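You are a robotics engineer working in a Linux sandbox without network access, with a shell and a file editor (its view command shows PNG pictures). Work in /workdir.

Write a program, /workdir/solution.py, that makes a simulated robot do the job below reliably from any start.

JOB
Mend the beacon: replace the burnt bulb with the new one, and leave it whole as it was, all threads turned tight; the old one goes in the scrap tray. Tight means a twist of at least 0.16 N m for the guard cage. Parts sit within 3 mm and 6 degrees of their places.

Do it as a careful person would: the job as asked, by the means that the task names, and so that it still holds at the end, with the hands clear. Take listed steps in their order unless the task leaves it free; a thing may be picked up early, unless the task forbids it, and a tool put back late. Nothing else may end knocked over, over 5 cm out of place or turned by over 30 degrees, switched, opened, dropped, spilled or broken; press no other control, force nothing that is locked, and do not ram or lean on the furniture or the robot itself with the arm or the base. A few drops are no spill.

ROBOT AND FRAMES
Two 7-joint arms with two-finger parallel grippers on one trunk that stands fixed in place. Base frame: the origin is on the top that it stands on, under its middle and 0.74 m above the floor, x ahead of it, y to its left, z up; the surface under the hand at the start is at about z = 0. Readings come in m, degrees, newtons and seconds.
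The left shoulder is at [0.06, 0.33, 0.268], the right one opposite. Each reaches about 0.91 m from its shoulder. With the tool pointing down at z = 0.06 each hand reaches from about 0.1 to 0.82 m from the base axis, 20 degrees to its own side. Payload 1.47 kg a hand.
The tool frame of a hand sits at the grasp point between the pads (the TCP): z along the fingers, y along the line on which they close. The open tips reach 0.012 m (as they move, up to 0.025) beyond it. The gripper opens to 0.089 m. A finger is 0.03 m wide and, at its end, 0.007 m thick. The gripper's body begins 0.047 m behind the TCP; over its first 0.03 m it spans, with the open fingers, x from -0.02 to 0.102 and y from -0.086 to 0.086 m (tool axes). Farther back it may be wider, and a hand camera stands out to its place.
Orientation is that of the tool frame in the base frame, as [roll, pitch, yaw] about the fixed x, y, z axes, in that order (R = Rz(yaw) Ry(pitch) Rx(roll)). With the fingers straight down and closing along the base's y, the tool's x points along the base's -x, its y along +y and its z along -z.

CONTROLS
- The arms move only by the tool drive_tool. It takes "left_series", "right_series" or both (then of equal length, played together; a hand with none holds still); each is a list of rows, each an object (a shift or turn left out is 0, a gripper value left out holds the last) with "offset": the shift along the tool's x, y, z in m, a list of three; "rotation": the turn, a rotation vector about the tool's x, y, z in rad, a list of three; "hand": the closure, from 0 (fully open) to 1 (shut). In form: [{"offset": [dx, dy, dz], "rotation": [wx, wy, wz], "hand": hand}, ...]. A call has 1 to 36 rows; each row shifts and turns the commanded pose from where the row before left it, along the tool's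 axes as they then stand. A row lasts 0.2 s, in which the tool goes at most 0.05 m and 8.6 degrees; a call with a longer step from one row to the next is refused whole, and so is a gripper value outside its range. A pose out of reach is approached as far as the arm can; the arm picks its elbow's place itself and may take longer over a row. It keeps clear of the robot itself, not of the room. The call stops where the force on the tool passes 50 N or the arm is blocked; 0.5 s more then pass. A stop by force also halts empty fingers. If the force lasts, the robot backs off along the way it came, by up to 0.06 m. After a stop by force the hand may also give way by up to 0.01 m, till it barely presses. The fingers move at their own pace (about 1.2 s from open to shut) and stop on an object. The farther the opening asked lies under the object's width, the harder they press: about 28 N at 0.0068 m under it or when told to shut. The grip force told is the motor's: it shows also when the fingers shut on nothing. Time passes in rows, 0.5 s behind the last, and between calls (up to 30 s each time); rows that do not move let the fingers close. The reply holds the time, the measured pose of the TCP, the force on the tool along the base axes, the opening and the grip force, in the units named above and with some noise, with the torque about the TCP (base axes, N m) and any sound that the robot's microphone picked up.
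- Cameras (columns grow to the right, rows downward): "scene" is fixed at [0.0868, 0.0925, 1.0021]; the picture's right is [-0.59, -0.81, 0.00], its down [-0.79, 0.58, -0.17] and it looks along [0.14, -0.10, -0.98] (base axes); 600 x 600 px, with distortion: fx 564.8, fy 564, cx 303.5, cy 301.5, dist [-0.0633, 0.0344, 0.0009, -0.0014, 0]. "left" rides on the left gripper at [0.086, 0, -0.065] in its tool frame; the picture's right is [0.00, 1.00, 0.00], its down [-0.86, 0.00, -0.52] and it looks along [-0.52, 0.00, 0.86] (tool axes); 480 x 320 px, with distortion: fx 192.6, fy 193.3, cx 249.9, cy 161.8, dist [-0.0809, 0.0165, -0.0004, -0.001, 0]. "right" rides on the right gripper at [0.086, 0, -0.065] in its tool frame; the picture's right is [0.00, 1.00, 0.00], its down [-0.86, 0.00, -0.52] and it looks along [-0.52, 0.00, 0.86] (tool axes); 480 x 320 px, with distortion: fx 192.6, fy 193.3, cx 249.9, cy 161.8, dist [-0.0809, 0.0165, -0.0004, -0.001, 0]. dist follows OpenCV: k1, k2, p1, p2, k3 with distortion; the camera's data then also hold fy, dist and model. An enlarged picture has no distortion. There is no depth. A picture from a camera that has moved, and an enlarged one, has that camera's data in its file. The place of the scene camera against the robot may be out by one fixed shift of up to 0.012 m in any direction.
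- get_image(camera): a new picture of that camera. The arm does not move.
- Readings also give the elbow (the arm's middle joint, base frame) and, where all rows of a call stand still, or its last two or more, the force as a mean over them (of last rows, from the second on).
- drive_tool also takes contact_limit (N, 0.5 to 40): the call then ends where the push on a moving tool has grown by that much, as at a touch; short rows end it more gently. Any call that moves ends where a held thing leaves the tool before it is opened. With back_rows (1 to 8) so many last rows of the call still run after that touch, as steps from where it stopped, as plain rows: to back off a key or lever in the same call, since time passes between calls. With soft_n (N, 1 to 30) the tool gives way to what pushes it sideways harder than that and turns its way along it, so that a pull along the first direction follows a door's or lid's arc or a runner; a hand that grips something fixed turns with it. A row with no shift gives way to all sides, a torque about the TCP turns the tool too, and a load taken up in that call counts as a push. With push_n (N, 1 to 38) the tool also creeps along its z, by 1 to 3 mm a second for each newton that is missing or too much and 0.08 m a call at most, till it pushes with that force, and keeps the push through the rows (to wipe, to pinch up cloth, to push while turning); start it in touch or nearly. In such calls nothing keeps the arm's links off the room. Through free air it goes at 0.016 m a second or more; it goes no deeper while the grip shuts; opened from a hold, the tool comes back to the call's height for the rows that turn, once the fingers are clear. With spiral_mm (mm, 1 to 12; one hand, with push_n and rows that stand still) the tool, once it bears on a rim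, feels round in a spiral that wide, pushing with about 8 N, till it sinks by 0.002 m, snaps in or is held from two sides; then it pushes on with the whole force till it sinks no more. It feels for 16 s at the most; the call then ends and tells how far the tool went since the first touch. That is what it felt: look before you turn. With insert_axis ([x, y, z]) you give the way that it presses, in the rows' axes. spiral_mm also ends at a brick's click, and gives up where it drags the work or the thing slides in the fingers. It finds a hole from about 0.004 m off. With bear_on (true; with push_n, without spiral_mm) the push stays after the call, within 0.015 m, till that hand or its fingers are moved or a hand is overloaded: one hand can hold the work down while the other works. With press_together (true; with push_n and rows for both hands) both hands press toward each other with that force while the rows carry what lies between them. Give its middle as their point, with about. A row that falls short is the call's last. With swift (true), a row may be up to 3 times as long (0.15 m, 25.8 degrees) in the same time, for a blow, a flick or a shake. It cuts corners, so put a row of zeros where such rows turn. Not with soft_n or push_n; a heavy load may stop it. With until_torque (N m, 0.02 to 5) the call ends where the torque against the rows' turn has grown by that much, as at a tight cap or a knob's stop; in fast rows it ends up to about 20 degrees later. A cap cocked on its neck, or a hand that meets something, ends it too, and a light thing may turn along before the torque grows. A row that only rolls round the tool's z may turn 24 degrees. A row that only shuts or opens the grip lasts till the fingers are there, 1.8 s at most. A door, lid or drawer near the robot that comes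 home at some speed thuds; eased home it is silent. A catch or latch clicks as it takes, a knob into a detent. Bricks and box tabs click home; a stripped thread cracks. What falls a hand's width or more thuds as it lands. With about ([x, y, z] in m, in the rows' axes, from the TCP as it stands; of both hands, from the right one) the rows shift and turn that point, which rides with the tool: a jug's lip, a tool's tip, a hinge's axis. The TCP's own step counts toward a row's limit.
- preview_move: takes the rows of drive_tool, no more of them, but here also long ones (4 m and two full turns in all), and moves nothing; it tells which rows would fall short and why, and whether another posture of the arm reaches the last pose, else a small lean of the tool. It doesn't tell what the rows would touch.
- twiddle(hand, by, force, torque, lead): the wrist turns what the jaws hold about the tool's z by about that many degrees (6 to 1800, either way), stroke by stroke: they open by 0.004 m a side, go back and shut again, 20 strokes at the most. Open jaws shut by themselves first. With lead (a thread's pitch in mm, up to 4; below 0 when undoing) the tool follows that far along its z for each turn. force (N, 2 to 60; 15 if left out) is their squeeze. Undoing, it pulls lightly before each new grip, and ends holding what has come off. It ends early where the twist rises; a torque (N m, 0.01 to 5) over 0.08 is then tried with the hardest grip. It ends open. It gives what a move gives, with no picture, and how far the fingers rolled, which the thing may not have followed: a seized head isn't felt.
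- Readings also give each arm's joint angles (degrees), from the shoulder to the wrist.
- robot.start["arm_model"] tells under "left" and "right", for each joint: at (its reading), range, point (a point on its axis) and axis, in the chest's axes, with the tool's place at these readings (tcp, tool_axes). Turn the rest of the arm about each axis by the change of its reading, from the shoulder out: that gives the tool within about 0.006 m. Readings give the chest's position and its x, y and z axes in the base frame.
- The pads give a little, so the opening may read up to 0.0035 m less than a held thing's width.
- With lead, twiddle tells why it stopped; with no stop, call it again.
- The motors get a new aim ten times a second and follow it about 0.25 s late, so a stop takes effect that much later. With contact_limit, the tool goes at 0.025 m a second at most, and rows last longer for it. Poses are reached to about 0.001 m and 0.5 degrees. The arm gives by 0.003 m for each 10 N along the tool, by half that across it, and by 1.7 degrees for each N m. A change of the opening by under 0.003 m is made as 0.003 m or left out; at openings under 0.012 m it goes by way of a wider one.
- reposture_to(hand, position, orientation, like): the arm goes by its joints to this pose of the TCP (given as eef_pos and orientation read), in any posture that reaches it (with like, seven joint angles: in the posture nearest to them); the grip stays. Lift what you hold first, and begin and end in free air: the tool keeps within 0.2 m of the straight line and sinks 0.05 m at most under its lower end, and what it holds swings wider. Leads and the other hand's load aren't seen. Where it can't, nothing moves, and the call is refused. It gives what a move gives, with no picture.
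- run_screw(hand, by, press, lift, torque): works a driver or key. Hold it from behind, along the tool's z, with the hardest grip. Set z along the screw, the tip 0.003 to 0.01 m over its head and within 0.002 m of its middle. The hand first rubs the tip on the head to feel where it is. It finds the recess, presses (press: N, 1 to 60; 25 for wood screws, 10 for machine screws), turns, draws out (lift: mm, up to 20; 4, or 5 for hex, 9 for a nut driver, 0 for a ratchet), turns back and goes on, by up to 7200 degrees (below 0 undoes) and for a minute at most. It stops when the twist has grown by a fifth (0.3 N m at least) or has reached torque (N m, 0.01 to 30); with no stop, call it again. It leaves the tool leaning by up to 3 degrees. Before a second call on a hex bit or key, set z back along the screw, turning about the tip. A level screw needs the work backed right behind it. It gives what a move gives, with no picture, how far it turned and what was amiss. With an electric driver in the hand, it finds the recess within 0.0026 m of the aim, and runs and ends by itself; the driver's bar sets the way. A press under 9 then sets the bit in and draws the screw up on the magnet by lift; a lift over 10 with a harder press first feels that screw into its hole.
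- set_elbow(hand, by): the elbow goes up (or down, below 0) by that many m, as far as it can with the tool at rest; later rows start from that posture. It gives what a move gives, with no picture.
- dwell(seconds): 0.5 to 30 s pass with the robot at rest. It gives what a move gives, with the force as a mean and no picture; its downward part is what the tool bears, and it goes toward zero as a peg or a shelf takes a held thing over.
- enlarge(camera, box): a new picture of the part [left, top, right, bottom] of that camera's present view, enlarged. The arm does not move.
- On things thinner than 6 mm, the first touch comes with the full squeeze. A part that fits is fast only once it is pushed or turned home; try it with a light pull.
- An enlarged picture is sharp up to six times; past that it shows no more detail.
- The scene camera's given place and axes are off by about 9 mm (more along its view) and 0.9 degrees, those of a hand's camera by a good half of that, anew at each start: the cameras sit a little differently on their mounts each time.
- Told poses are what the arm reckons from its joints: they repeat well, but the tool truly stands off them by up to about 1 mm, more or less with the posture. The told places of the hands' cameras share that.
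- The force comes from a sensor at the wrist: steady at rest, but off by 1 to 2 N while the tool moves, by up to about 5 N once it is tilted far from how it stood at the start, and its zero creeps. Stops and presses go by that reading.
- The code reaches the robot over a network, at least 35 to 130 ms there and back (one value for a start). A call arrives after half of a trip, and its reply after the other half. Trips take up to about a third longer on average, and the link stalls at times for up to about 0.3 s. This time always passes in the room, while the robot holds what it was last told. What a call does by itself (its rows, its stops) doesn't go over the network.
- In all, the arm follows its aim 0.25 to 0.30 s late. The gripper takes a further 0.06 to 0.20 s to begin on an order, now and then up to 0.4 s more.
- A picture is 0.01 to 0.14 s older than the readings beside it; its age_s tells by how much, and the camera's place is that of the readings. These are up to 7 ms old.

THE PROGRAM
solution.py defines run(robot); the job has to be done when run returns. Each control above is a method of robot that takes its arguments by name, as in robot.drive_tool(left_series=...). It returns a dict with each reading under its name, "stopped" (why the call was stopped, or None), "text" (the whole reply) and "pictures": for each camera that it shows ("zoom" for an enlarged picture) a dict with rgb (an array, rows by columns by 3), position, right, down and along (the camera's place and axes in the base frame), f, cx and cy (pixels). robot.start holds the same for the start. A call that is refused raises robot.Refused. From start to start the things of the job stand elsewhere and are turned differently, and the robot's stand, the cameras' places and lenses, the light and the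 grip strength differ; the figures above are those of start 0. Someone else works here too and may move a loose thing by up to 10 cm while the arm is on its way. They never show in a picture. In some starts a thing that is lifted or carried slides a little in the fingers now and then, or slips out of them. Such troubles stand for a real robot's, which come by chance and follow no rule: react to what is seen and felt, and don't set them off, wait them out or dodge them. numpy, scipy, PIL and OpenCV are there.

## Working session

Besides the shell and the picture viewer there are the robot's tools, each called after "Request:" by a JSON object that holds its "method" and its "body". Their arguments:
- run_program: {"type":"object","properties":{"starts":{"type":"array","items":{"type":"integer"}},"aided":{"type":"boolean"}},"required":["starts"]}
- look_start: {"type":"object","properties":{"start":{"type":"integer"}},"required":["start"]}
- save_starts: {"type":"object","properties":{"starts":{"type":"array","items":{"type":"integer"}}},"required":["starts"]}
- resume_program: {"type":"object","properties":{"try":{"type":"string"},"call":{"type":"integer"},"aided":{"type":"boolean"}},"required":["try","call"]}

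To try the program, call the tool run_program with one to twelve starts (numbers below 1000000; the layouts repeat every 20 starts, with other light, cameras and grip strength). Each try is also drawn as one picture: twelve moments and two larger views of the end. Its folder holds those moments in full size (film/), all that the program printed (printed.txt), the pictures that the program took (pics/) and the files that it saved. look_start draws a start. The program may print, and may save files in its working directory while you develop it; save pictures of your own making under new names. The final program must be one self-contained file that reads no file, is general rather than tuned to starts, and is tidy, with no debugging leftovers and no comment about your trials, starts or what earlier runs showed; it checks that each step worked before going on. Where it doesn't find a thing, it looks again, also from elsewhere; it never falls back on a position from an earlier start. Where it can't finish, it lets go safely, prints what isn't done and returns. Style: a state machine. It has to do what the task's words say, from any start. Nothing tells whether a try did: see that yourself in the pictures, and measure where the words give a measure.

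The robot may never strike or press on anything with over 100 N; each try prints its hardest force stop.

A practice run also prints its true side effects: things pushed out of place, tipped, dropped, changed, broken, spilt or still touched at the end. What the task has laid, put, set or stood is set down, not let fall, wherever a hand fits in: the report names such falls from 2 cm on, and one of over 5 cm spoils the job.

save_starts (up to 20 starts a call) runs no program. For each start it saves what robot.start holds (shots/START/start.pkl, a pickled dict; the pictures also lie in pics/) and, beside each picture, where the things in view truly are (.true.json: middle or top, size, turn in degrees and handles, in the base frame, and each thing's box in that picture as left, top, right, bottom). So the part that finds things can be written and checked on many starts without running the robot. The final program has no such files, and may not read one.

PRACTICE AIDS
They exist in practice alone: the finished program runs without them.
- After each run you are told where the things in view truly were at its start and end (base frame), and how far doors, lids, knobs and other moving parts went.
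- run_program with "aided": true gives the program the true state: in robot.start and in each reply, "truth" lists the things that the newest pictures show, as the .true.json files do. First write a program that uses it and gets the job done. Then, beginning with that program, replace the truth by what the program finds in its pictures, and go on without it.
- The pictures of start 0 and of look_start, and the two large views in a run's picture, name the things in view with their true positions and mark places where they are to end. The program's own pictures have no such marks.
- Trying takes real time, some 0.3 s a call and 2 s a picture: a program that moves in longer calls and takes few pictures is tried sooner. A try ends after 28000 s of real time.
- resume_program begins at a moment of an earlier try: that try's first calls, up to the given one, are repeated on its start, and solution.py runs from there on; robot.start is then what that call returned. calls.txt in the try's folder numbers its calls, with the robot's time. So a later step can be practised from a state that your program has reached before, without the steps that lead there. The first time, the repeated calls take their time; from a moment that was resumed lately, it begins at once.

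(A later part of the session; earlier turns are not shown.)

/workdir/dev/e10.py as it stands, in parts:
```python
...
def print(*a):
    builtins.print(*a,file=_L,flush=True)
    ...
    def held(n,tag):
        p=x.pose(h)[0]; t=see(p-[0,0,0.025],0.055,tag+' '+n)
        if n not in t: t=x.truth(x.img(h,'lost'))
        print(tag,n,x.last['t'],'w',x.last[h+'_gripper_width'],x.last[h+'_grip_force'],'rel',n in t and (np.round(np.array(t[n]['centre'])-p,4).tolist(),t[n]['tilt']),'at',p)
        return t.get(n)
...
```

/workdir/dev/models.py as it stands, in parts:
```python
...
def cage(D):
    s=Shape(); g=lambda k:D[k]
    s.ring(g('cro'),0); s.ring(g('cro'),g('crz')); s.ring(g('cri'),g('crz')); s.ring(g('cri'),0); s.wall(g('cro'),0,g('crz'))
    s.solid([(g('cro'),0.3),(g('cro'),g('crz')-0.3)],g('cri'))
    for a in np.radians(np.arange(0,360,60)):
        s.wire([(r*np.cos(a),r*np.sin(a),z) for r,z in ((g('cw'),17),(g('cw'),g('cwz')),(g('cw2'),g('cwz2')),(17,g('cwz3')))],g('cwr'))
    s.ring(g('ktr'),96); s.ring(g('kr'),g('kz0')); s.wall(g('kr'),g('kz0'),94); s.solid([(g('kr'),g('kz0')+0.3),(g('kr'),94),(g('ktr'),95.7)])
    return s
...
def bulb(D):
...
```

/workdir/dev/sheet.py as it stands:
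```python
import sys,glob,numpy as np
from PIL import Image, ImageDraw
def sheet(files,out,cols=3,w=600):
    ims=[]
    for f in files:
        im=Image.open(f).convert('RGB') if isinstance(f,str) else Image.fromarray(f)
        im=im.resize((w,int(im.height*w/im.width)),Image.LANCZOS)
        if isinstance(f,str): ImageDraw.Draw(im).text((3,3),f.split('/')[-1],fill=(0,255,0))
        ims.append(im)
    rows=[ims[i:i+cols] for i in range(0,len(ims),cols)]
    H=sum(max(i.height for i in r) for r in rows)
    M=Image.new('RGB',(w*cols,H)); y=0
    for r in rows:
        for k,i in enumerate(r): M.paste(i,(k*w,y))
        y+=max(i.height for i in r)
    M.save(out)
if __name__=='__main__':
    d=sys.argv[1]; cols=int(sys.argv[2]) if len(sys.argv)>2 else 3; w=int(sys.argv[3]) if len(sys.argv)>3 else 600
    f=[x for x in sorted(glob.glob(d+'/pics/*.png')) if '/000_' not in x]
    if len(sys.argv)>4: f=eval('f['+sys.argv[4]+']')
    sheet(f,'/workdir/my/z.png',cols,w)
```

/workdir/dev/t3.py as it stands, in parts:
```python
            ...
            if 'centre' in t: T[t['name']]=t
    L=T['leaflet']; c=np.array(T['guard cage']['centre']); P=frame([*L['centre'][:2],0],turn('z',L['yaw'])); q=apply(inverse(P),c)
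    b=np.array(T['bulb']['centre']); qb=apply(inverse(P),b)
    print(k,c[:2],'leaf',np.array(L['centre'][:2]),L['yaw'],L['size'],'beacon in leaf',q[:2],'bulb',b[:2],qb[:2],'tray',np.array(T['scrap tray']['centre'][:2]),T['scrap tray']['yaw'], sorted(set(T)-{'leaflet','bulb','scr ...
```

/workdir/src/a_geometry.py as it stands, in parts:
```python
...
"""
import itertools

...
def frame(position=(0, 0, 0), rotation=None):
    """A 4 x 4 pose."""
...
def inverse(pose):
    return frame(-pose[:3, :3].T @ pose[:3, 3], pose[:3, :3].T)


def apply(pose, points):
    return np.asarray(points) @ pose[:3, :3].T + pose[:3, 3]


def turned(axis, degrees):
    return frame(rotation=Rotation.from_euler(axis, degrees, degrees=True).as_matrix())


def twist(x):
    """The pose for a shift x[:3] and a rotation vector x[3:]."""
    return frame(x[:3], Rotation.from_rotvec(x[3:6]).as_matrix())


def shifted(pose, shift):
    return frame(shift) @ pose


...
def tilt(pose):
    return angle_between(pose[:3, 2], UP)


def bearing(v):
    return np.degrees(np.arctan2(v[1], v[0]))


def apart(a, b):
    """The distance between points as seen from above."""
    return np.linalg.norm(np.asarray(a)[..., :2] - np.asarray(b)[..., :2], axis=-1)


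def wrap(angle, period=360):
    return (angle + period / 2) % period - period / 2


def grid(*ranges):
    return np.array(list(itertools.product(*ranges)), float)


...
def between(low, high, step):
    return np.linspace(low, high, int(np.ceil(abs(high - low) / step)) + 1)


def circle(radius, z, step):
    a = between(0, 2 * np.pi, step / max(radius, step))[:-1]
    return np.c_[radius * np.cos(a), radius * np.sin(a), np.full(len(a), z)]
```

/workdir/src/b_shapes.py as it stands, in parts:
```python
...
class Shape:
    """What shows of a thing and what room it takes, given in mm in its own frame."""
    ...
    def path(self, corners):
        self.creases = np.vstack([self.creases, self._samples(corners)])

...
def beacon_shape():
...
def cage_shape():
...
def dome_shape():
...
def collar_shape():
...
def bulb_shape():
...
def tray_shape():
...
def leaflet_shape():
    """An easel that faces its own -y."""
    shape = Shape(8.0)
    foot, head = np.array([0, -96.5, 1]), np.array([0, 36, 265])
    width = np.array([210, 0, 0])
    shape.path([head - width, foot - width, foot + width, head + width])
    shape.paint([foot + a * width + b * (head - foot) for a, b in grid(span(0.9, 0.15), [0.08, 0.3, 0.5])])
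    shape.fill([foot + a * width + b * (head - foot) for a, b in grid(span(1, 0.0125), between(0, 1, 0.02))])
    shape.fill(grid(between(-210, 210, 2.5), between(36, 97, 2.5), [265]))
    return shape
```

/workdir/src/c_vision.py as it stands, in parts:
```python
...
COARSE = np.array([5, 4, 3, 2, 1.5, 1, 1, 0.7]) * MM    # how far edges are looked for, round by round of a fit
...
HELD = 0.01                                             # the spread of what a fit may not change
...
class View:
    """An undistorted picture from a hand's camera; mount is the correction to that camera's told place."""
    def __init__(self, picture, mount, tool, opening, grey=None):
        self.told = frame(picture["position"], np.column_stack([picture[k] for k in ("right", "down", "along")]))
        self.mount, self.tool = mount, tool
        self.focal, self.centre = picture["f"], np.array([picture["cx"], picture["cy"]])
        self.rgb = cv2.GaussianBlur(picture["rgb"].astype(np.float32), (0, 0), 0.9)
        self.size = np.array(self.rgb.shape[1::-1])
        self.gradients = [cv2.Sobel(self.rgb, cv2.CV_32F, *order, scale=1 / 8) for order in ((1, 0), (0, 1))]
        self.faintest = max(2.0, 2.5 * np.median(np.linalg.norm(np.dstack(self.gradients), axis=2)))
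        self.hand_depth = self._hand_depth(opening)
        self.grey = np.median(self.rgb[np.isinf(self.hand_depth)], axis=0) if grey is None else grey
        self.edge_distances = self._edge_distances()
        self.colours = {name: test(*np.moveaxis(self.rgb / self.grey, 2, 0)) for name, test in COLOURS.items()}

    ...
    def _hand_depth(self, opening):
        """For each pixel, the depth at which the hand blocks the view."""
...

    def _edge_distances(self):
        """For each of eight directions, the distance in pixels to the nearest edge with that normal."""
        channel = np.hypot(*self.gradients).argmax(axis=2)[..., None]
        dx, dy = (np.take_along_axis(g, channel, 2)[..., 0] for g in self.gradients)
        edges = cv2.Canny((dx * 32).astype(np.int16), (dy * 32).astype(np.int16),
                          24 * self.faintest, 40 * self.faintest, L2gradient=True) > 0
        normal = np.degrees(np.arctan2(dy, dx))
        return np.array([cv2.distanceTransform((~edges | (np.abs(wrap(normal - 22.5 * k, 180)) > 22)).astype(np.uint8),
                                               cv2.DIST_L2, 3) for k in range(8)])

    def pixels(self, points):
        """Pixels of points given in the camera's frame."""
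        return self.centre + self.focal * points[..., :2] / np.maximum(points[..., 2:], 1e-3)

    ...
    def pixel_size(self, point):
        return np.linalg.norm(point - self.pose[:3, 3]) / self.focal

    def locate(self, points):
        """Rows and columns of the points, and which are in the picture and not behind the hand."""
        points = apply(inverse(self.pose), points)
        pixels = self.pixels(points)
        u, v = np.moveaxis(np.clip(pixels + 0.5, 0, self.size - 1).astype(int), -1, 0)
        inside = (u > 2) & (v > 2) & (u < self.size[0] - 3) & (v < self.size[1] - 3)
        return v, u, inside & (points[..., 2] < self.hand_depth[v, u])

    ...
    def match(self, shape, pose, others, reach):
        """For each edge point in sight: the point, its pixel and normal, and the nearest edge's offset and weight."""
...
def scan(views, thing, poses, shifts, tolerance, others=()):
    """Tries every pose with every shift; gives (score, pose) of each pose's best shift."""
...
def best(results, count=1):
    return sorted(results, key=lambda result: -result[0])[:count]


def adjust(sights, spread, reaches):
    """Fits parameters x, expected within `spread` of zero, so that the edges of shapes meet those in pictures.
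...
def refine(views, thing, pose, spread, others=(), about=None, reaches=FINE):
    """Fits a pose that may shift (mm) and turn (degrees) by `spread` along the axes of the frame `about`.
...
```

```bash
cd /workdir/src; cat > d_bench.py <<'E'
# ---------------------------------------------------------------- the things on the bench

SURE, LIKELY = 0.5, 0.3         # likenesses that prove a thing's pose, or make it worth a closer look
CELL = 0.004                    # of the height map
MAP_CORNER, MAP_SIZE = np.array([-0.3, -1.0]), np.array([350, 500])


class Thing:
    def __init__(self, name, shape, colour):
        self.name, self.shape, self.colour = name, shape, colour
        self.pose = None

    def points(self, pose=None):
        return apply(self.pose if pose is None else pose, self.shape.cloud)


class Part(Thing):
    """A loose part, with its origin in the middle of its foot and z along its axis.

    width: between the jaws; floor: how near its foot the fingers may come; seat: its foot's height in the beacon;
    lying: its tilt when it lies on its side; sides: 6, or 0 for a round part.
    """

    def __init__(self, name, shape, colour, width, floor, seat, lying, sides):
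        super().__init__(name, shape, colour)
        self.width, self.floor, self.seat, self.lying, self.sides = width, floor, seat, lying, sides
        self.height = shape.cloud[:, 2].max()

    def middle(self, pose=None):
        return apply(self.pose if pose is None else pose, self.height / 2 * UP)

    def attitudes(self, tilts, spin_step=15):
        """The part's poses at these tilts in all headings, resting on z = 0 with its middle over the origin."""
        poses = []
        for angle in tilts:
            for heading in range(0, 360, 15) if angle else [0]:
                for spin in range(0, 60, 30 if angle else spin_step) if self.sides else [0]:
                    pose = turned("z", heading) @ turned("y", angle) @ turned("z", spin)
                    poses.append(shifted(pose, -np.r_[self.middle(pose)[:2], self.points(pose)[:, 2].min()]))
        return poses


class HeightMap:
    """How high things stand over the table, widened by a margin."""

    def __init__(self, points, margin):
        heights = np.zeros(MAP_SIZE, np.float32)
        np.maximum.at(heights, self._cells(points), points[:, 2])
        size = 2 * round(margin / CELL) + 1
        self.heights = cv2.dilate(heights, cv2.getStructuringElement(cv2.MORPH_ELLIPSE, (size, size)))

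    @staticmethod
    def _cells(points):
        return tuple(np.clip((points[:, :2] - MAP_CORNER) / CELL, 0, MAP_SIZE - 1).astype(int).T)

    def clearance(self, points):
        return np.min(points[:, 2] - self.heights[self._cells(points)])


class Bench:
    """What is known of the things. The pose of a part is None while it is held."""

    def __init__(self):
        self.beacon = Thing("beacon", beacon_shape(), "orange")
        self.tray = Thing("scrap tray", tray_shape(), "red")
        self.leaflet = Thing("leaflet", leaflet_shape(), "light")
        self.cage = Part("guard cage", cage_shape(), "steel", 0.032, 0.081, 0.058, 96, 6)
        self.dome = Part("dome", dome_shape(), "red", 0.051, 0.030, 0.058, 90, 0)
        self.collar = Part("holding collar", collar_shape(), "blue", 0.041, 0.012, 0.0625, 90, 0)
        self.burnt = Part("burnt bulb", bulb_shape(), "dark", 0.0217, 0.022, 0.058, 97, 6)
        self.bulb = Part("new bulb", bulb_shape(), "light", 0.0217, 0.022, 0.058, 97, 6)
        self.parts = [self.burnt, self.bulb, self.collar, self.dome, self.cage]

    def things(self, but=None):
        return [t for t in (self.beacon, self.tray, self.leaflet, *self.parts) if t.pose is not None and t is not but]

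    def others(self, thing, point):
        """(shape, pose) of what may hide a thing that is at this point."""
        return [(t.shape, t.pose) for t in self.things(but=thing)
                if t.shape.solids and apart(t.pose[:3, 3], point) < 0.16]

    def heights(self, margin, but=None):
        return HeightMap(np.vstack([np.zeros((1, 3))] + [t.points() for t in self.things(but)]), margin)

    def socket(self, z=0.0):
        return shifted(self.beacon.pose, z * UP)

    def on_beacon(self, part):
        return part.pose is not None and apart(part.middle(), self.socket()[:3, 3]) < 0.045 and part.middle()[2] > 0.06

    def stack(self):
        """The parts on the beacon, innermost first."""
        return [part for part in self.parts if self.on_beacon(part)]

    def seated(self, part):
        return (part.pose is not None and tilt(part.pose) < 4
                and np.linalg.norm(part.pose[:3, 3] - self.socket(part.seat)[:3, 3]) < 0.0028)

    def in_tray(self, part):
        if part.pose is None:
            return False
        points = apply(inverse(self.tray.pose), part.points())
        return (np.abs(points[:, :2]) < (0.076, 0.061)).all() and points[:, 2].min() < 0.012

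    def find_flat(self, view, thing, yaws, centre, radius):
        """Looks for a thing that stays flat on the table; gives (likeness, pose)."""
        shifts = grid(span(radius, 0.005), span(radius, 0.005), [0])
        others = [(part.shape, part.pose) for part in self.parts if part.pose is not None]
        rough = scan([view], thing, [shifted(turned("z", yaw), centre) for yaw in yaws], shifts, 0.008)
        return best([refine([view], thing, pose, (10, 10, 2, HELD, HELD, 4), others, reaches=2 * COARSE)
                     for _, pose in best(rough, 3)])[0]

    def candidates(self, view, part, centre, radius, tilts):
        """Places round the centre, on the table or on the beacon, where the view seems to show the part."""
        rough, poses = [], part.attitudes(tilts)
        shifts = grid(span(0.03, 0.003), span(0.03, 0.003), [0])
        tall = HeightMap(np.vstack([self.beacon.points(), self.leaflet.points()]), 0)
        for tile in centre * (1, 1, 0) + grid(span(radius, 0.06), span(radius, 0.06), [0]):
            if view.locate(tile)[2]:
                found = scan([view], part, [shifted(p, tile) for p in poses], shifts, 0.004, self.others(part, tile))
                rough += best([f for f in found if tall.clearance(part.middle(f[1])[None]) > -0.01])
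        socket = self.socket(part.seat)[:3, 3]
        if apart(socket, centre) < radius:
            shifts = grid(span(0.015, 0.003), span(0.015, 0.003), between(0, 0.06, 0.004))
            rough += best(scan([view], part, [shifted(p, socket) for p in part.attitudes((0, 20, part.lying))],
                               shifts, 0.004, self.others(part, socket)), 2)
        return best([self.settle([view], part, pose) for score, pose in best(rough, 6) if score > LIKELY], 3)

    def settle(self, views, part, pose, reaches=COARSE):
        """Refines a part's pose; one view tells little of its height and tilt."""
        high, lean = (0.7, 1.5) if len(views) == 1 else (5, 8)
        others = self.others(part, pose[:3, 3])
        return refine(views, part, pose, (5, 5, high, lean, lean, 10), others, frame(part.middle(pose)), reaches)

    def pinpoint(self, views, part, pose):
        """The likeness and pose, at any tilt, of a part that is close to this pose in two views."""
        results = [self.settle(views, part, pose)]
        if results[0][0] < SURE + 0.15:
            middle, steps = part.middle(pose), span(0.018, 0.003)
            poses = [shifted(p, middle - part.middle(p)) for p in part.attitudes((0, 12, 25, 42, 60, 78, part.lying))]
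            rough = scan(views, part, poses, grid(steps, steps, steps), 0.004, self.others(part, middle))
            results += [self.settle(views, part, found) for _, found in best(rough, 6)]
        return best(results)[0]

    def confirm(self, view, part):
        """The likeness and pose of a part that should be about where it was seen."""
        spins = [0, 20, 40] if part.sides and tilt(part.pose) < 30 else [0]
        shifts = grid(span(0.024, 0.002), span(0.024, 0.002), [0])
        if self.on_beacon(part):
            shifts = grid(span(0.004, 0.002), span(0.004, 0.002), span(0.014, 0.002))
        rough = scan([view], part, [part.pose @ turned("z", spin) for spin in spins], shifts, 0.003,
                     self.others(part, part.pose[:3, 3]))
        starts = [part.pose] + [pose for _, pose in best(rough, 2)]
        return best([self.settle([view], part, pose, COARSE[2:]) for pose in starts])[0]

    def in_hand(self, view, part, hold):
        """The likeness and the pose in the tool frame of a held part, which may have slid and swung."""
        pinch = view.tool @ frame((0, 0, 0.012))
        others = self.others(part, pinch[:3, 3])
        spread = (1.5, 0.3, 4, 0.5, 2, 3)
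        results = [refine([view], part, view.tool @ hold, spread, others, pinch)]
        poses = [pinch @ turned("y", swing) @ inverse(pinch) @ view.tool @ hold @ turned("z", spin)
                 for swing in span(30, 6) for spin in ([0, 20, 40] if part.sides else [0])]
        shifts = grid(span(0.012, 0.002), [0], between(-0.012, 0.036, 0.002)) @ view.tool[:3, :3].T
        for _, pose in best(scan([view], part, poses, shifts, 0.003, others), 3):
            likeness, pose = refine([view], part, pose, spread, others, pinch, COARSE[2:])
            results.append((likeness - 0.06, pose))
        likeness, pose = best(results)[0]
        return likeness, inverse(view.tool) @ pose

    def calibrate(self, views):
        """Fits the camera's mount and the beacon's pose to views from all sides; gives the likeness and both."""
        beacon, stack = self.beacon, [(part.shape, part.pose) for part in self.stack()]
        shifts = grid(span(0.024, 0.002), span(0.024, 0.002), [0])
        seen = [scan([view], beacon, [beacon.pose], shifts, 0.005, stack)[0][1][:3, 3] for view in views]
        start = frame(np.mean(seen, axis=0), beacon.pose[:3, :3])

        def placed(z):
            return lambda x: (start @ twist([x[6], x[7], z, 0, 0, x[8]]), twist(x[:6]))

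        spread = [0.004, 0.004, 0.008, 0.01, 0.01, 0.01, 0.004, 0.004, 0.02]
        sights = [(view, beacon.shape, stack, placed(0)) for view in views]
        if self.seated(self.cage):
            sights += [(view, self.cage.shape, stack[:-1], placed(self.cage.seat)) for view in views]
        x = adjust(sights, spread, np.r_[0.01, 0.008, 0.006, COARSE, FINE[-2:]])
        pose, mount = placed(0)(x)
        return min(view.likeness(beacon, pose, stack) for view in views), mount, pose


E
cd ../dev; cat > vlib.py <<'E'
import sys,pickle,glob,os,time
for f in ('a_geometry','b_shapes','c_vision','d_bench'): exec(open(f'/workdir/src/{f}.py').read())
np.set_printoptions(precision=2,suppress=True,linewidth=200)
from sheet import sheet
RUNS=['013_start1','013_start2']+[f'014_start{i}' for i in range(3,13)]
def load(d): return pickle.load(open(f'/workdir/runs/{d}/shots.pkl','rb'))
def mkview(s,mount=None,grey=None,h='left'):
    st=s['state']; p=list(s['pics'].values())[0]
    tool=frame(st[h+'_eef_pos'],Rotation.from_euler('xyz',st[h+'_orientation'],degrees=True).as_matrix())
    return View(p,np.eye(4) if mount is None else mount,tool,st[h+'_gripper_width'],grey)
def truth(s): return {t['name']:t for t in s['truth'] if 'centre' in t}
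def draw(view,items,k=2,others=()):
    im=cv2.resize(np.clip(view.rgb,0,255).astype(np.uint8),None,fx=k,fy=k,interpolation=cv2.INTER_CUBIC)
    for shape,pose in items:
        r=max(1.0,0.5*MM/view.pixel_size(pose[:3,3]))
        P,px,n,o,w=view.match(shape,pose,[a for a in others if a[0] is not shape],r)
        for q,ok in zip(px,(w>0)&(abs(o)<r)):
            cv2.circle(im,tuple(np.round(((q+0.5)*k-0.5)*8).astype(int).tolist()),9,(0,255,0) if ok else (255,0,255),-1,cv2.LINE_AA,3)
    return im
E
cat > t4.py <<'E'
from vlib import *
X=pickle.load(open('X.pkl','rb')); ims=[]; out={}
for r,x0 in zip(RUNS,X):
    S=load(r); T=truth(S[0]); b=Bench(); t0=time.time(); v=mkview(S[0]); line=r+f' faint {v.faintest:.1f} '
    for th,n,yaws in ((b.beacon,'guard cage',range(0,180,5)),(b.tray,'scrap tray',range(0,180,6)),(b.leaflet,'leaflet',range(-135,-44,3))):
        q,P=b.find_flat(v,th,yaws,np.array([0.4,0.05,0]),0.45); th.pose=P
        line+=f"| {q:.2f} {((P[:2,3]-T[n]['centre'][:2])*1000).round()} {wrap(bearing(P[:2,0])-T[n]['yaw'],180):.1f} "
    t1=time.time()
    for p in (b.burnt,b.collar,b.dome,b.cage): p.pose=b.socket(p.seat)
    C=b.candidates(v,b.bulb,b.socket()[:3,3],0.36,[0]); t2=time.time()
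    line+='| bulb '+' '.join(f"{q:.2f}{((P[:2,3]-T['bulb']['centre'][:2])*1000).round()}" for q,P in C)
    ims.append(draw(v,[(t.shape,t.pose) for t in (b.beacon,b.tray,b.leaflet)]+[(b.bulb.shape,P) for q,P in C[:1]]))
    V=[mkview(s,None,v.grey) for s in S if s['tag']=='calib']; V=[w for w in V if apart(w.tool[:3,3],T['guard cage']['centre'])<0.004]
    t3=time.time(); q,M,P=b.calibrate(V); D=inverse(twist(x0[:6]))@M
    print(line,f'\n      cal {len(V)} {q:.2f}',D[:3,3]*1000,np.degrees(Rotation.from_matrix(D[:3,:3]).as_rotvec()),(P[:2,3]-T['guard cage']['centre'][:2]-x0[6:8])*1000,f'times {t1-t0:.1f} {t2-t1:.1f} {time.time()-t3:.1f}')
    out[r]=(v.grey,M,P,b.tray.pose,b.leaflet.pose)
pickle.dump(out,open('cal.pkl','wb'))
sheet([ims[k] for k in (0,4,7,11)],'/workdir/my/z.png',2,960)
E
python3 t4.py
```

```text
013_start1 faint 5.8 | 0.75 [-5. -1.] -0.2 | 0.52 [-7. 17.] -1.5 | 0.82 [126.  21.] -1.1 | bulb 0.59[-4. -8.] 0.48[ 322. -379.] 0.39[390. -84.] 
      cal 4 0.83 [ 0.04 -1.98  3.26] [-0.    0.02 -0.07] [0.13 0.1 ] times 29.9 4.4 1.7
013_start2 faint 3.8 | 0.75 [-3.  1.] 0.3 | 0.55 [-1. 19.] -1.9 | 0.85 [-5.  6.] 0.7 | bulb 0.42[ 1. -1.] 0.33[459.  72.] 0.32[-55. 173.] 
      cal 4 0.82 [-0.19 -2.68  4.36] [ 0.01  0.08 -0.16] [0.07 0.13] times 31.4 6.9 2.6
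014_start3 faint 5.0 | 0.64 [ 3. -4.] 0.7 | 0.67 [ 3. 20.] -1.9 | 0.61 [213. 258.] -2.2 | bulb 0.63[ 1. -4.] 0.51[177. 103.] 0.37[123. 110.] 
      cal 4 0.78 [-0.24 -1.17  1.85] [-0.04  0.09 -0.12] [-0.12  0.07] times 37.4 4.2 2.1
014_start4 faint 5.2 | 0.76 [-6. -4.] -0.3 | 0.70 [-8.  2.] -0.2 | 0.80 [  2. -39.] 0.1 | bulb 0.54[-5. -5.] 0.29[-168.  147.] 0.22[468.  47.] 
      cal 4 0.85 [ 0.11 -0.19  0.33] [-0.   -0.04  0.1 ] [-0.05  0.03] times 39.5 6.6 2.8
014_start5 faint 3.4 | 0.72 [ 0. -3.] -0.5 | 0.70 [-3.  2.] -0.5 | 0.71 [  -8. -128.] -0.4 | bulb 0.55[ 0. -5.] 0.34[212. 134.] 0.31[-336.  161.] 
      cal 4 0.78 [ 0.56  0.54 -1.04] [-0.04 -0.21  0.4 ] [-0.09  0.11] times 28.3 5.1 1.8
014_start6 faint 4.2 | 0.73 [-3. -6.] -0.1 | 0.72 [-2. 12.] -1.8 | 0.62 [-8.  9.] -0.6 | bulb 0.61[-2. -6.] 0.61[-2. -6.] 0.42[ 395. -101.] 
      cal 4 0.80 [ 0.67 -0.33  0.05] [-0.08 -0.23  0.41] [-0.09 -0.05] times 30.8 4.7 2.7
014_start7 faint 4.3 | 0.68 [-2. -3.] 0.7 | 0.75 [ 1. 13.] -1.2 | 0.82 [ 2. -3.] 0.4 | bulb 0.56[-3. -4.] 0.34[ 317. -278.] 0.32[-64. 213.] 
      cal 4 0.77 [-0.46  1.09 -1.86] [-0.02  0.18 -0.23] [-0.04 -0.04] times 34.7 5.5 2.3
014_start8 faint 5.6 | 0.62 [ 1. -2.] 0.1 | 0.59 [-1. 23.] -0.9 | 0.58 [-1. 10.] -0.6 | bulb 0.55[ 2. -3.] 0.46[392. -29.] 0.45[379. -31.] 
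      cal 4 0.82 [ 0.39 -1.28  1.55] [-0.09 -0.13  0.26] [-0.15 -0.04] times 30.8 5.2 3.0
014_start9 faint 4.7 | 0.47 [ 4. -1.] 0.7 | 0.66 [15. 42.] 0.4 | 0.77 [143.  16.] -0.8 | bulb 0.60[15.  3.] 0.59[12.  2.] 0.50[462. -82.] 
      cal 4 0.80 [-0.38 -3.08  5.03] [-0.    0.12 -0.18] [-0.13  0.06] times 39.7 4.5 2.5
014_start10 faint 3.4 | 0.74 [ 9. -8.] -0.1 | 0.75 [7. 5.] -1.3 | 0.88 [ 12. -11.] 0.0 | bulb 0.54[11. -7.] 0.51[11. -6.] 0.44[ 494. -152.] 
      cal 4 0.73 [ 0.32  1.44 -1.93] [ 0.41 -0.05  0.01] [0.18 0.25] times 37.7 5.2 2.2
014_start11 faint 4.0 | 0.70 [-5. -6.] 0.3 | 0.49 [-10.  20.] 0.4 | 0.59 [193. 107.] 0.6 | bulb 0.53[-4. -8.] 0.50[ 466. -216.] 0.42[ 385. -448.] 
      cal 4 0.74 [-0.06 -3.29  4.56] [-0.1   0.01 -0.02] [-0.14  0.08] times 29.9 5.3 1.4
014_start12 faint 4.4 | 0.71 [-6.  0.] 0.2 | 0.77 [-6.  7.] -0.1 | 0.48 [131.  92.] 2.7 | bulb 0.60[-4.  2.] 0.59[-4.  1.] 0.39[264. 279.] 
      cal 4 0.87 [-0.33 -0.47  0.5 ] [-0.04  0.09 -0.07] [0.02 0.  ] times 38.8 4.2 1.5
```

View /workdir/my/z.png

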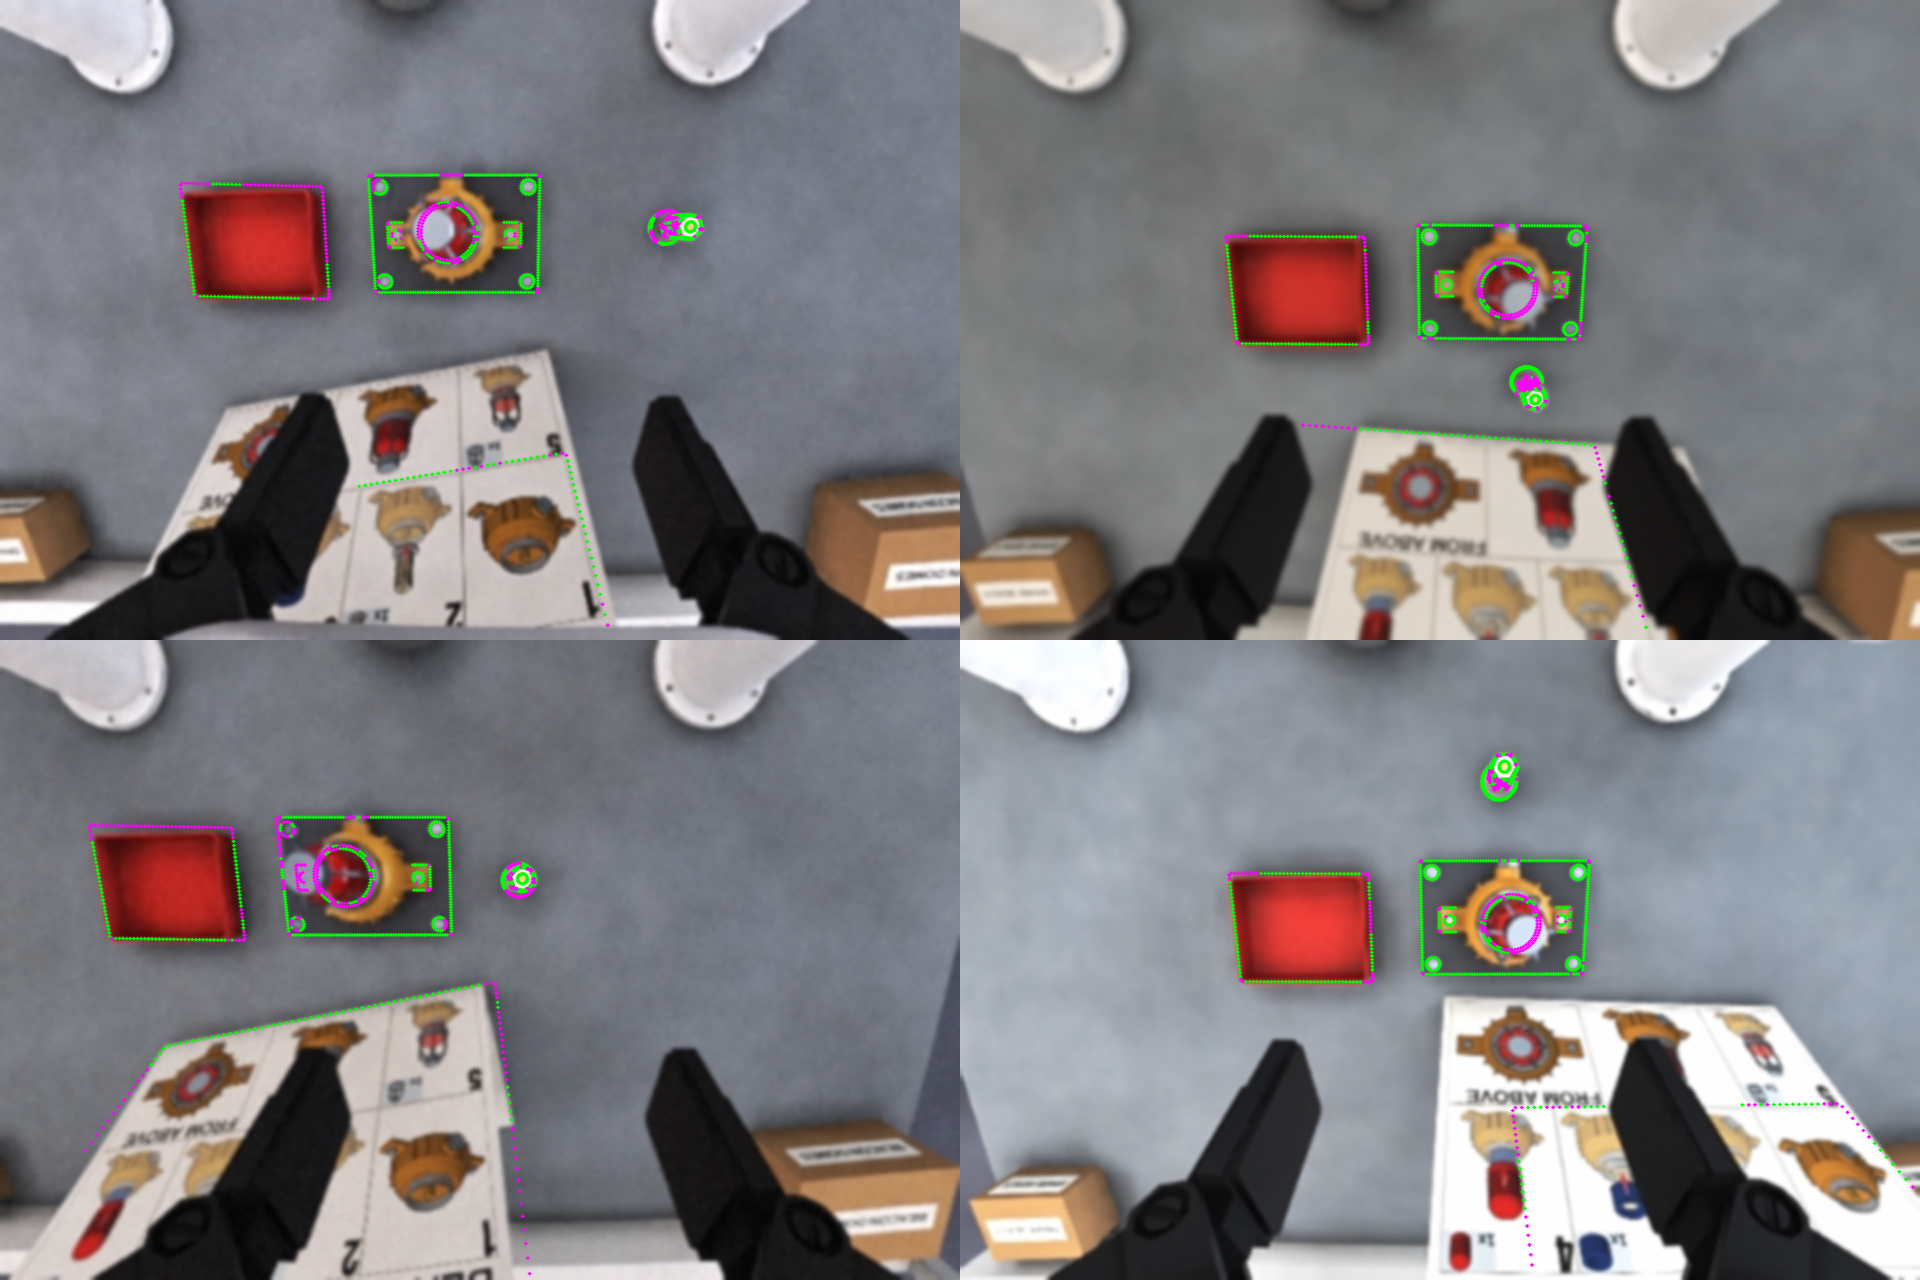

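```bash
cd /workdir/src; python3 - <<'E'
p='c_vision.py'; s=open(p).read()
s=s.replace('''        self.rgb = cv2.GaussianBlur(picture["rgb"].astype(np.float32), (0, 0), 0.9)
        self.size = np.array(self.rgb.shape[1::-1])
        self.gradients = [cv2.Sobel(self.rgb, cv2.CV_32F, *order, scale=1 / 8) for order in ((1, 0), (0, 1))]
        self.faintest = max(2.0, 2.5 * np.median(np.linalg.norm(np.dstack(self.gradients), axis=2)))
        self.hand_depth = self._hand_depth(opening)
        self.grey = np.median(self.rgb[np.isinf(self.hand_depth)], axis=0) if grey is None else grey
        self.edge_distances = self._edge_distances()
''','''        self.size = np.array(picture["rgb"].shape[1::-1])
        self.hand_depth = self._hand_depth(opening)
        self._find_edges(picture["rgb"])
        self.grey = np.median(self.rgb[np.isinf(self.hand_depth)], axis=0) if grey is None else grey
''')
a=s.index("    def _edge_distances"); b=s.index("    def pixels(")
s=s[:a]+'''    def _find_edges(self, rgb):
        """Keeps the gradients and, for each of eight directions, the distance to the nearest edge with that normal."""
        self.rgb = cv2.GaussianBlur(rgb.astype(np.float32), (0, 0), 0.9)
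        self.gradients = [cv2.Sobel(self.rgb, cv2.CV_32F, *order, scale=1 / 8) for order in ((1, 0), (0, 1))]
        self.faintest = max(2.0, 2.5 * np.median(np.linalg.norm(np.dstack(self.gradients), axis=2)))
        channel = np.hypot(*self.gradients).argmax(axis=2)[..., None]
        dx, dy = (np.take_along_axis(g, channel, 2)[..., 0] for g in self.gradients)
        edges = cv2.Canny((dx * 32).astype(np.int16), (dy * 32).astype(np.int16),
                          24 * self.faintest, 40 * self.faintest, L2gradient=True) > 0
        normal = np.degrees(np.arctan2(dy, dx))
        self.edge_distances = np.array([
            cv2.distanceTransform((~edges | (np.abs(wrap(normal - 22.5 * k, 180)) > 22)).astype(np.uint8),
                                  cv2.DIST_L2, 3) for k in range(8)])

    def silhouettes(self, colour):
        """This view reduced to the filled outlines of what has the colour."""
        mask = cv2.morphologyEx(self.colours[colour].astype(np.uint8), cv2.MORPH_CLOSE, np.ones((5, 5)))
        contours = cv2.findContours(mask, cv2.RETR_EXTERNAL, cv2.CHAIN_APPROX_SIMPLE)[0]
        view = copy.copy(self)
        view._find_edges(cv2.drawContours(np.zeros_like(self.rgb), contours, -1, (100, 100, 100), cv2.FILLED))
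        return view

'''+s[b:]
open(p,'w').write(s)
p='a_geometry.py'; s=open(p).read(); s=s.replace("import itertools","import copy\nimport itertools"); open(p,'w').write(s)
p='d_bench.py'; s=open(p).read()
a=s.index("    def find_flat"); b=s.index("    def candidates")
s=s[:a]+'''    def find_flat(self, view, thing, yaws):
        """The likeness and pose of a thing that stays flat on the table."""
        places = grid(between(0.05, 0.85, 0.007), span(0.65, 0.007), [0])
        v, u, _ = view.locate(places)
        patch = cv2.morphologyEx(view.colours[thing.colour].astype(np.uint8), cv2.MORPH_OPEN, np.ones((3, 3)))
        places = places[cv2.dilate(patch, np.ones((25, 25)))[v, u] > 0]
        if not len(places):
            return 0.0, None
        if thing is not self.beacon:
            view = view.silhouettes(thing.colour)
        centre = places.mean(axis=0)
        rough = scan([view], thing, [shifted(turned("z", yaw), centre) for yaw in yaws], places - centre, 0.012)
        return best([refine([view], thing, pose, (10, 10, HELD, HELD, HELD, 4), reaches=2 * COARSE)
                     for _, pose in best(rough, 4)])[0]

'''+s[b:]
open(p,'w').write(s)
E
cd ../dev; sed -i 's/,np.array(\[0.4,0.05,0\]),0.45)/)/; s/range(0,180,5)/range(0,180,6)/; s/range(-135,-44,3)/range(-135,-44,4)/' t4.py; cat > t5.py <<'E'
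from vlib import *
cal=pickle.load(open('cal.pkl','rb')); X=pickle.load(open('X.pkl','rb'))
VV=[(mkview(load(r)[0],twist(x[:6])).silhouettes('light'),truth(load(r)[0])['leaflet']) for r,x in zip(RUNS,X)]
for fy in (-100,-96.5,-93):
  row=[]
  for hy in (0,10,20,30,40,50,60,70,80,96):
    s=Shape(8.0); foot,head,w=np.array([0,fy,1]),np.array([0,hy,265]),np.array([210,0,0]); s.path([head-w,foot-w,foot+w,head+w])
    q=[]
    for v,t in VV:
        *_,o,wt=v.match(s,frame([*t['centre'][:2],0])@turned('z',t['yaw']),(),1.5); q.append(np.mean(wt>0))
    row.append(np.mean(q))
  print(fy,np.array(row))
E
python3 t5.py
```

```text
-100 [0.63 0.65 0.67 0.69 0.71 0.73 0.76 0.78 0.8  0.77]
-96.5 [0.68 0.7  0.72 0.75 0.78 0.8  0.82 0.85 0.84 0.8 ]
-93 [0.64 0.66 0.69 0.71 0.74 0.75 0.78 0.78 0.76 0.74]
```

```bash
cd /workdir/src; python3 - <<'E'
p='b_shapes.py'; s=open(p).read()
s=s.replace("np.array([0, 36, 265])","np.array([0, 72, 265])").replace("between(36, 97, 2.5)","between(60, 97, 2.5)")
open(p,'w').write(s)
E
cd ../dev; python3 t4.py
```

```text
013_start1 faint 5.8 | 0.71 [-5. -1.] -0.1 | 0.79 [-4. 17.] -0.4 | 0.74 [-7. -3.] -0.6 | bulb 0.59[-4. -8.] 0.50[ 359. -233.] 0.47[   5. -298.] 
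      cal 4 0.82 [ 0.   -0.09  0.18] [-0.    0.03 -0.08] [0.15 0.11] times 7.4 3.6 1.6
013_start2 faint 3.8 | 0.66 [-3.  2.] 0.3 | 0.85 [ 0. 15.] 1.0 | 0.82 [-6.  2.] 0.7 | bulb 0.42[ 1. -1.] 0.34[-55. 173.] 0.34[459.  72.] 
      cal 4 0.82 [-0.19 -0.02  0.06] [ 0.01  0.08 -0.16] [0.07 0.14] times 6.4 3.6 1.8
014_start3 faint 5.0 | 0.57 [ 3. -4.] 0.9 | 0.79 [ 6. 21.] -0.4 | 0.64 [-0.  9.] -0.9 | bulb 0.61[ 1. -4.] 0.35[124. 106.] 0.32[-280.  363.] 
      cal 4 0.77 [-0.27 -0.01 -0.04] [-0.03  0.1  -0.14] [-0.12  0.07] times 4.4 2.7 1.4
014_start4 faint 5.2 | 0.76 [-6. -4.] -0.3 | 0.89 [-6.  3.] 0.2 | 0.92 [-6. -6.] 0.2 | bulb 0.54[-5. -5.] 0.29[-168.  147.] 0.22[468.  47.] 
      cal 4 0.85 [ 0.1   0.09 -0.12] [-0.   -0.04  0.1 ] [-0.05  0.02] times 6.3 3.1 1.6
014_start5 faint 3.4 | 0.72 [ 0. -3.] -0.5 | 0.54 [1. 2.] -2.2 | 0.73 [  -9. -120.] -0.6 | bulb 0.55[ 0. -5.] 0.34[ 259. -107.] 0.34[212. 134.] 
      cal 4 0.78 [ 0.56 -0.11  0.01] [-0.04 -0.21  0.4 ] [-0.09  0.11] times 7.7 4.7 1.8
014_start6 faint 4.2 | 0.73 [-3. -6.] -0.1 | 0.84 [-1. 12.] 0.4 | 0.61 [-5. -6.] -0.8 | bulb 0.61[-2. -6.] 0.61[-2. -6.] 0.42[ 395. -102.] 
      cal 4 0.80 [ 0.67 -0.2  -0.18] [-0.08 -0.23  0.41] [-0.09 -0.05] times 6.3 3.7 1.8
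014_start7 faint 4.3 | 0.68 [-2. -3.] 0.7 | 0.80 [ 2. 13.] -0.0 | 0.84 [2. 3.] 0.4 | bulb 0.56[-3. -4.] 0.42[466. 182.] 0.32[ 315. -276.] 
      cal 4 0.77 [-0.47 -0.05  0.02] [-0.02  0.18 -0.23] [-0.04 -0.04] times 9.5 4.3 1.4
014_start8 faint 5.6 | 0.61 [ 1. -1.] 0.0 | 0.79 [ 3. 24.] -0.9 | 0.70 [-2.  7.] -0.7 | bulb 0.62[ 1. -4.] 0.47[391. -30.] 0.46[391. -29.] 
      cal 4 0.81 [ 0.41 -0.26 -0.13] [-0.09 -0.14  0.27] [-0.15 -0.04] times 7.1 5.0 2.4
014_start9 faint 4.7 | 0.37 [ 4. 10.] 0.2 | 0.49 [ 6. 32.] -1.1 | 0.72 [-1. -0.] -0.6 | bulb 0.60[15.  3.] 0.52[11.  2.] 0.46[ 497. -101.] 
      cal 4 0.80 [-0.24 -0.03 -0.04] [-0.01  0.08 -0.11] [-0.13  0.06] times 8.8 4.0 1.9
014_start10 faint 3.4 | 0.74 [ 9. -8.] -0.2 | 0.69 [10.  5.] -1.0 | 0.85 [10. -6.] 0.2 | bulb 0.55[11. -7.] 0.51[11. -6.] 0.46[ 494. -152.] 
      cal 4 0.72 [ 0.33  0.85 -0.93] [ 0.41 -0.06  0.02] [0.18 0.25] times 6.7 4.1 1.5
014_start11 faint 4.0 | 0.58 [-6. -5.] 0.4 | 0.80 [-4. 14.] 0.7 | 0.68 [-8.  5.] -0.2 | bulb 0.53[-4. -8.] 0.45[336. -59.] 0.35[-103.  191.] 
      cal 4 0.74 [-0.05 -0.31 -0.25] [-0.1   0.02 -0.04] [-0.15  0.09] times 7.1 4.2 1.9
014_start12 faint 4.4 | 0.65 [-6.  0.] 0.2 | 0.90 [-5.  8.] 1.1 | 0.74 [-7.  1.] 0.2 | bulb 0.59[-4.  2.] 0.59[-4.  1.] 0.38[263. 278.] 
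      cal 4 0.87 [-0.33 -0.17  0.01] [-0.04  0.09 -0.07] [0.02 0.  ] times 11.3 5.3 1.9
```

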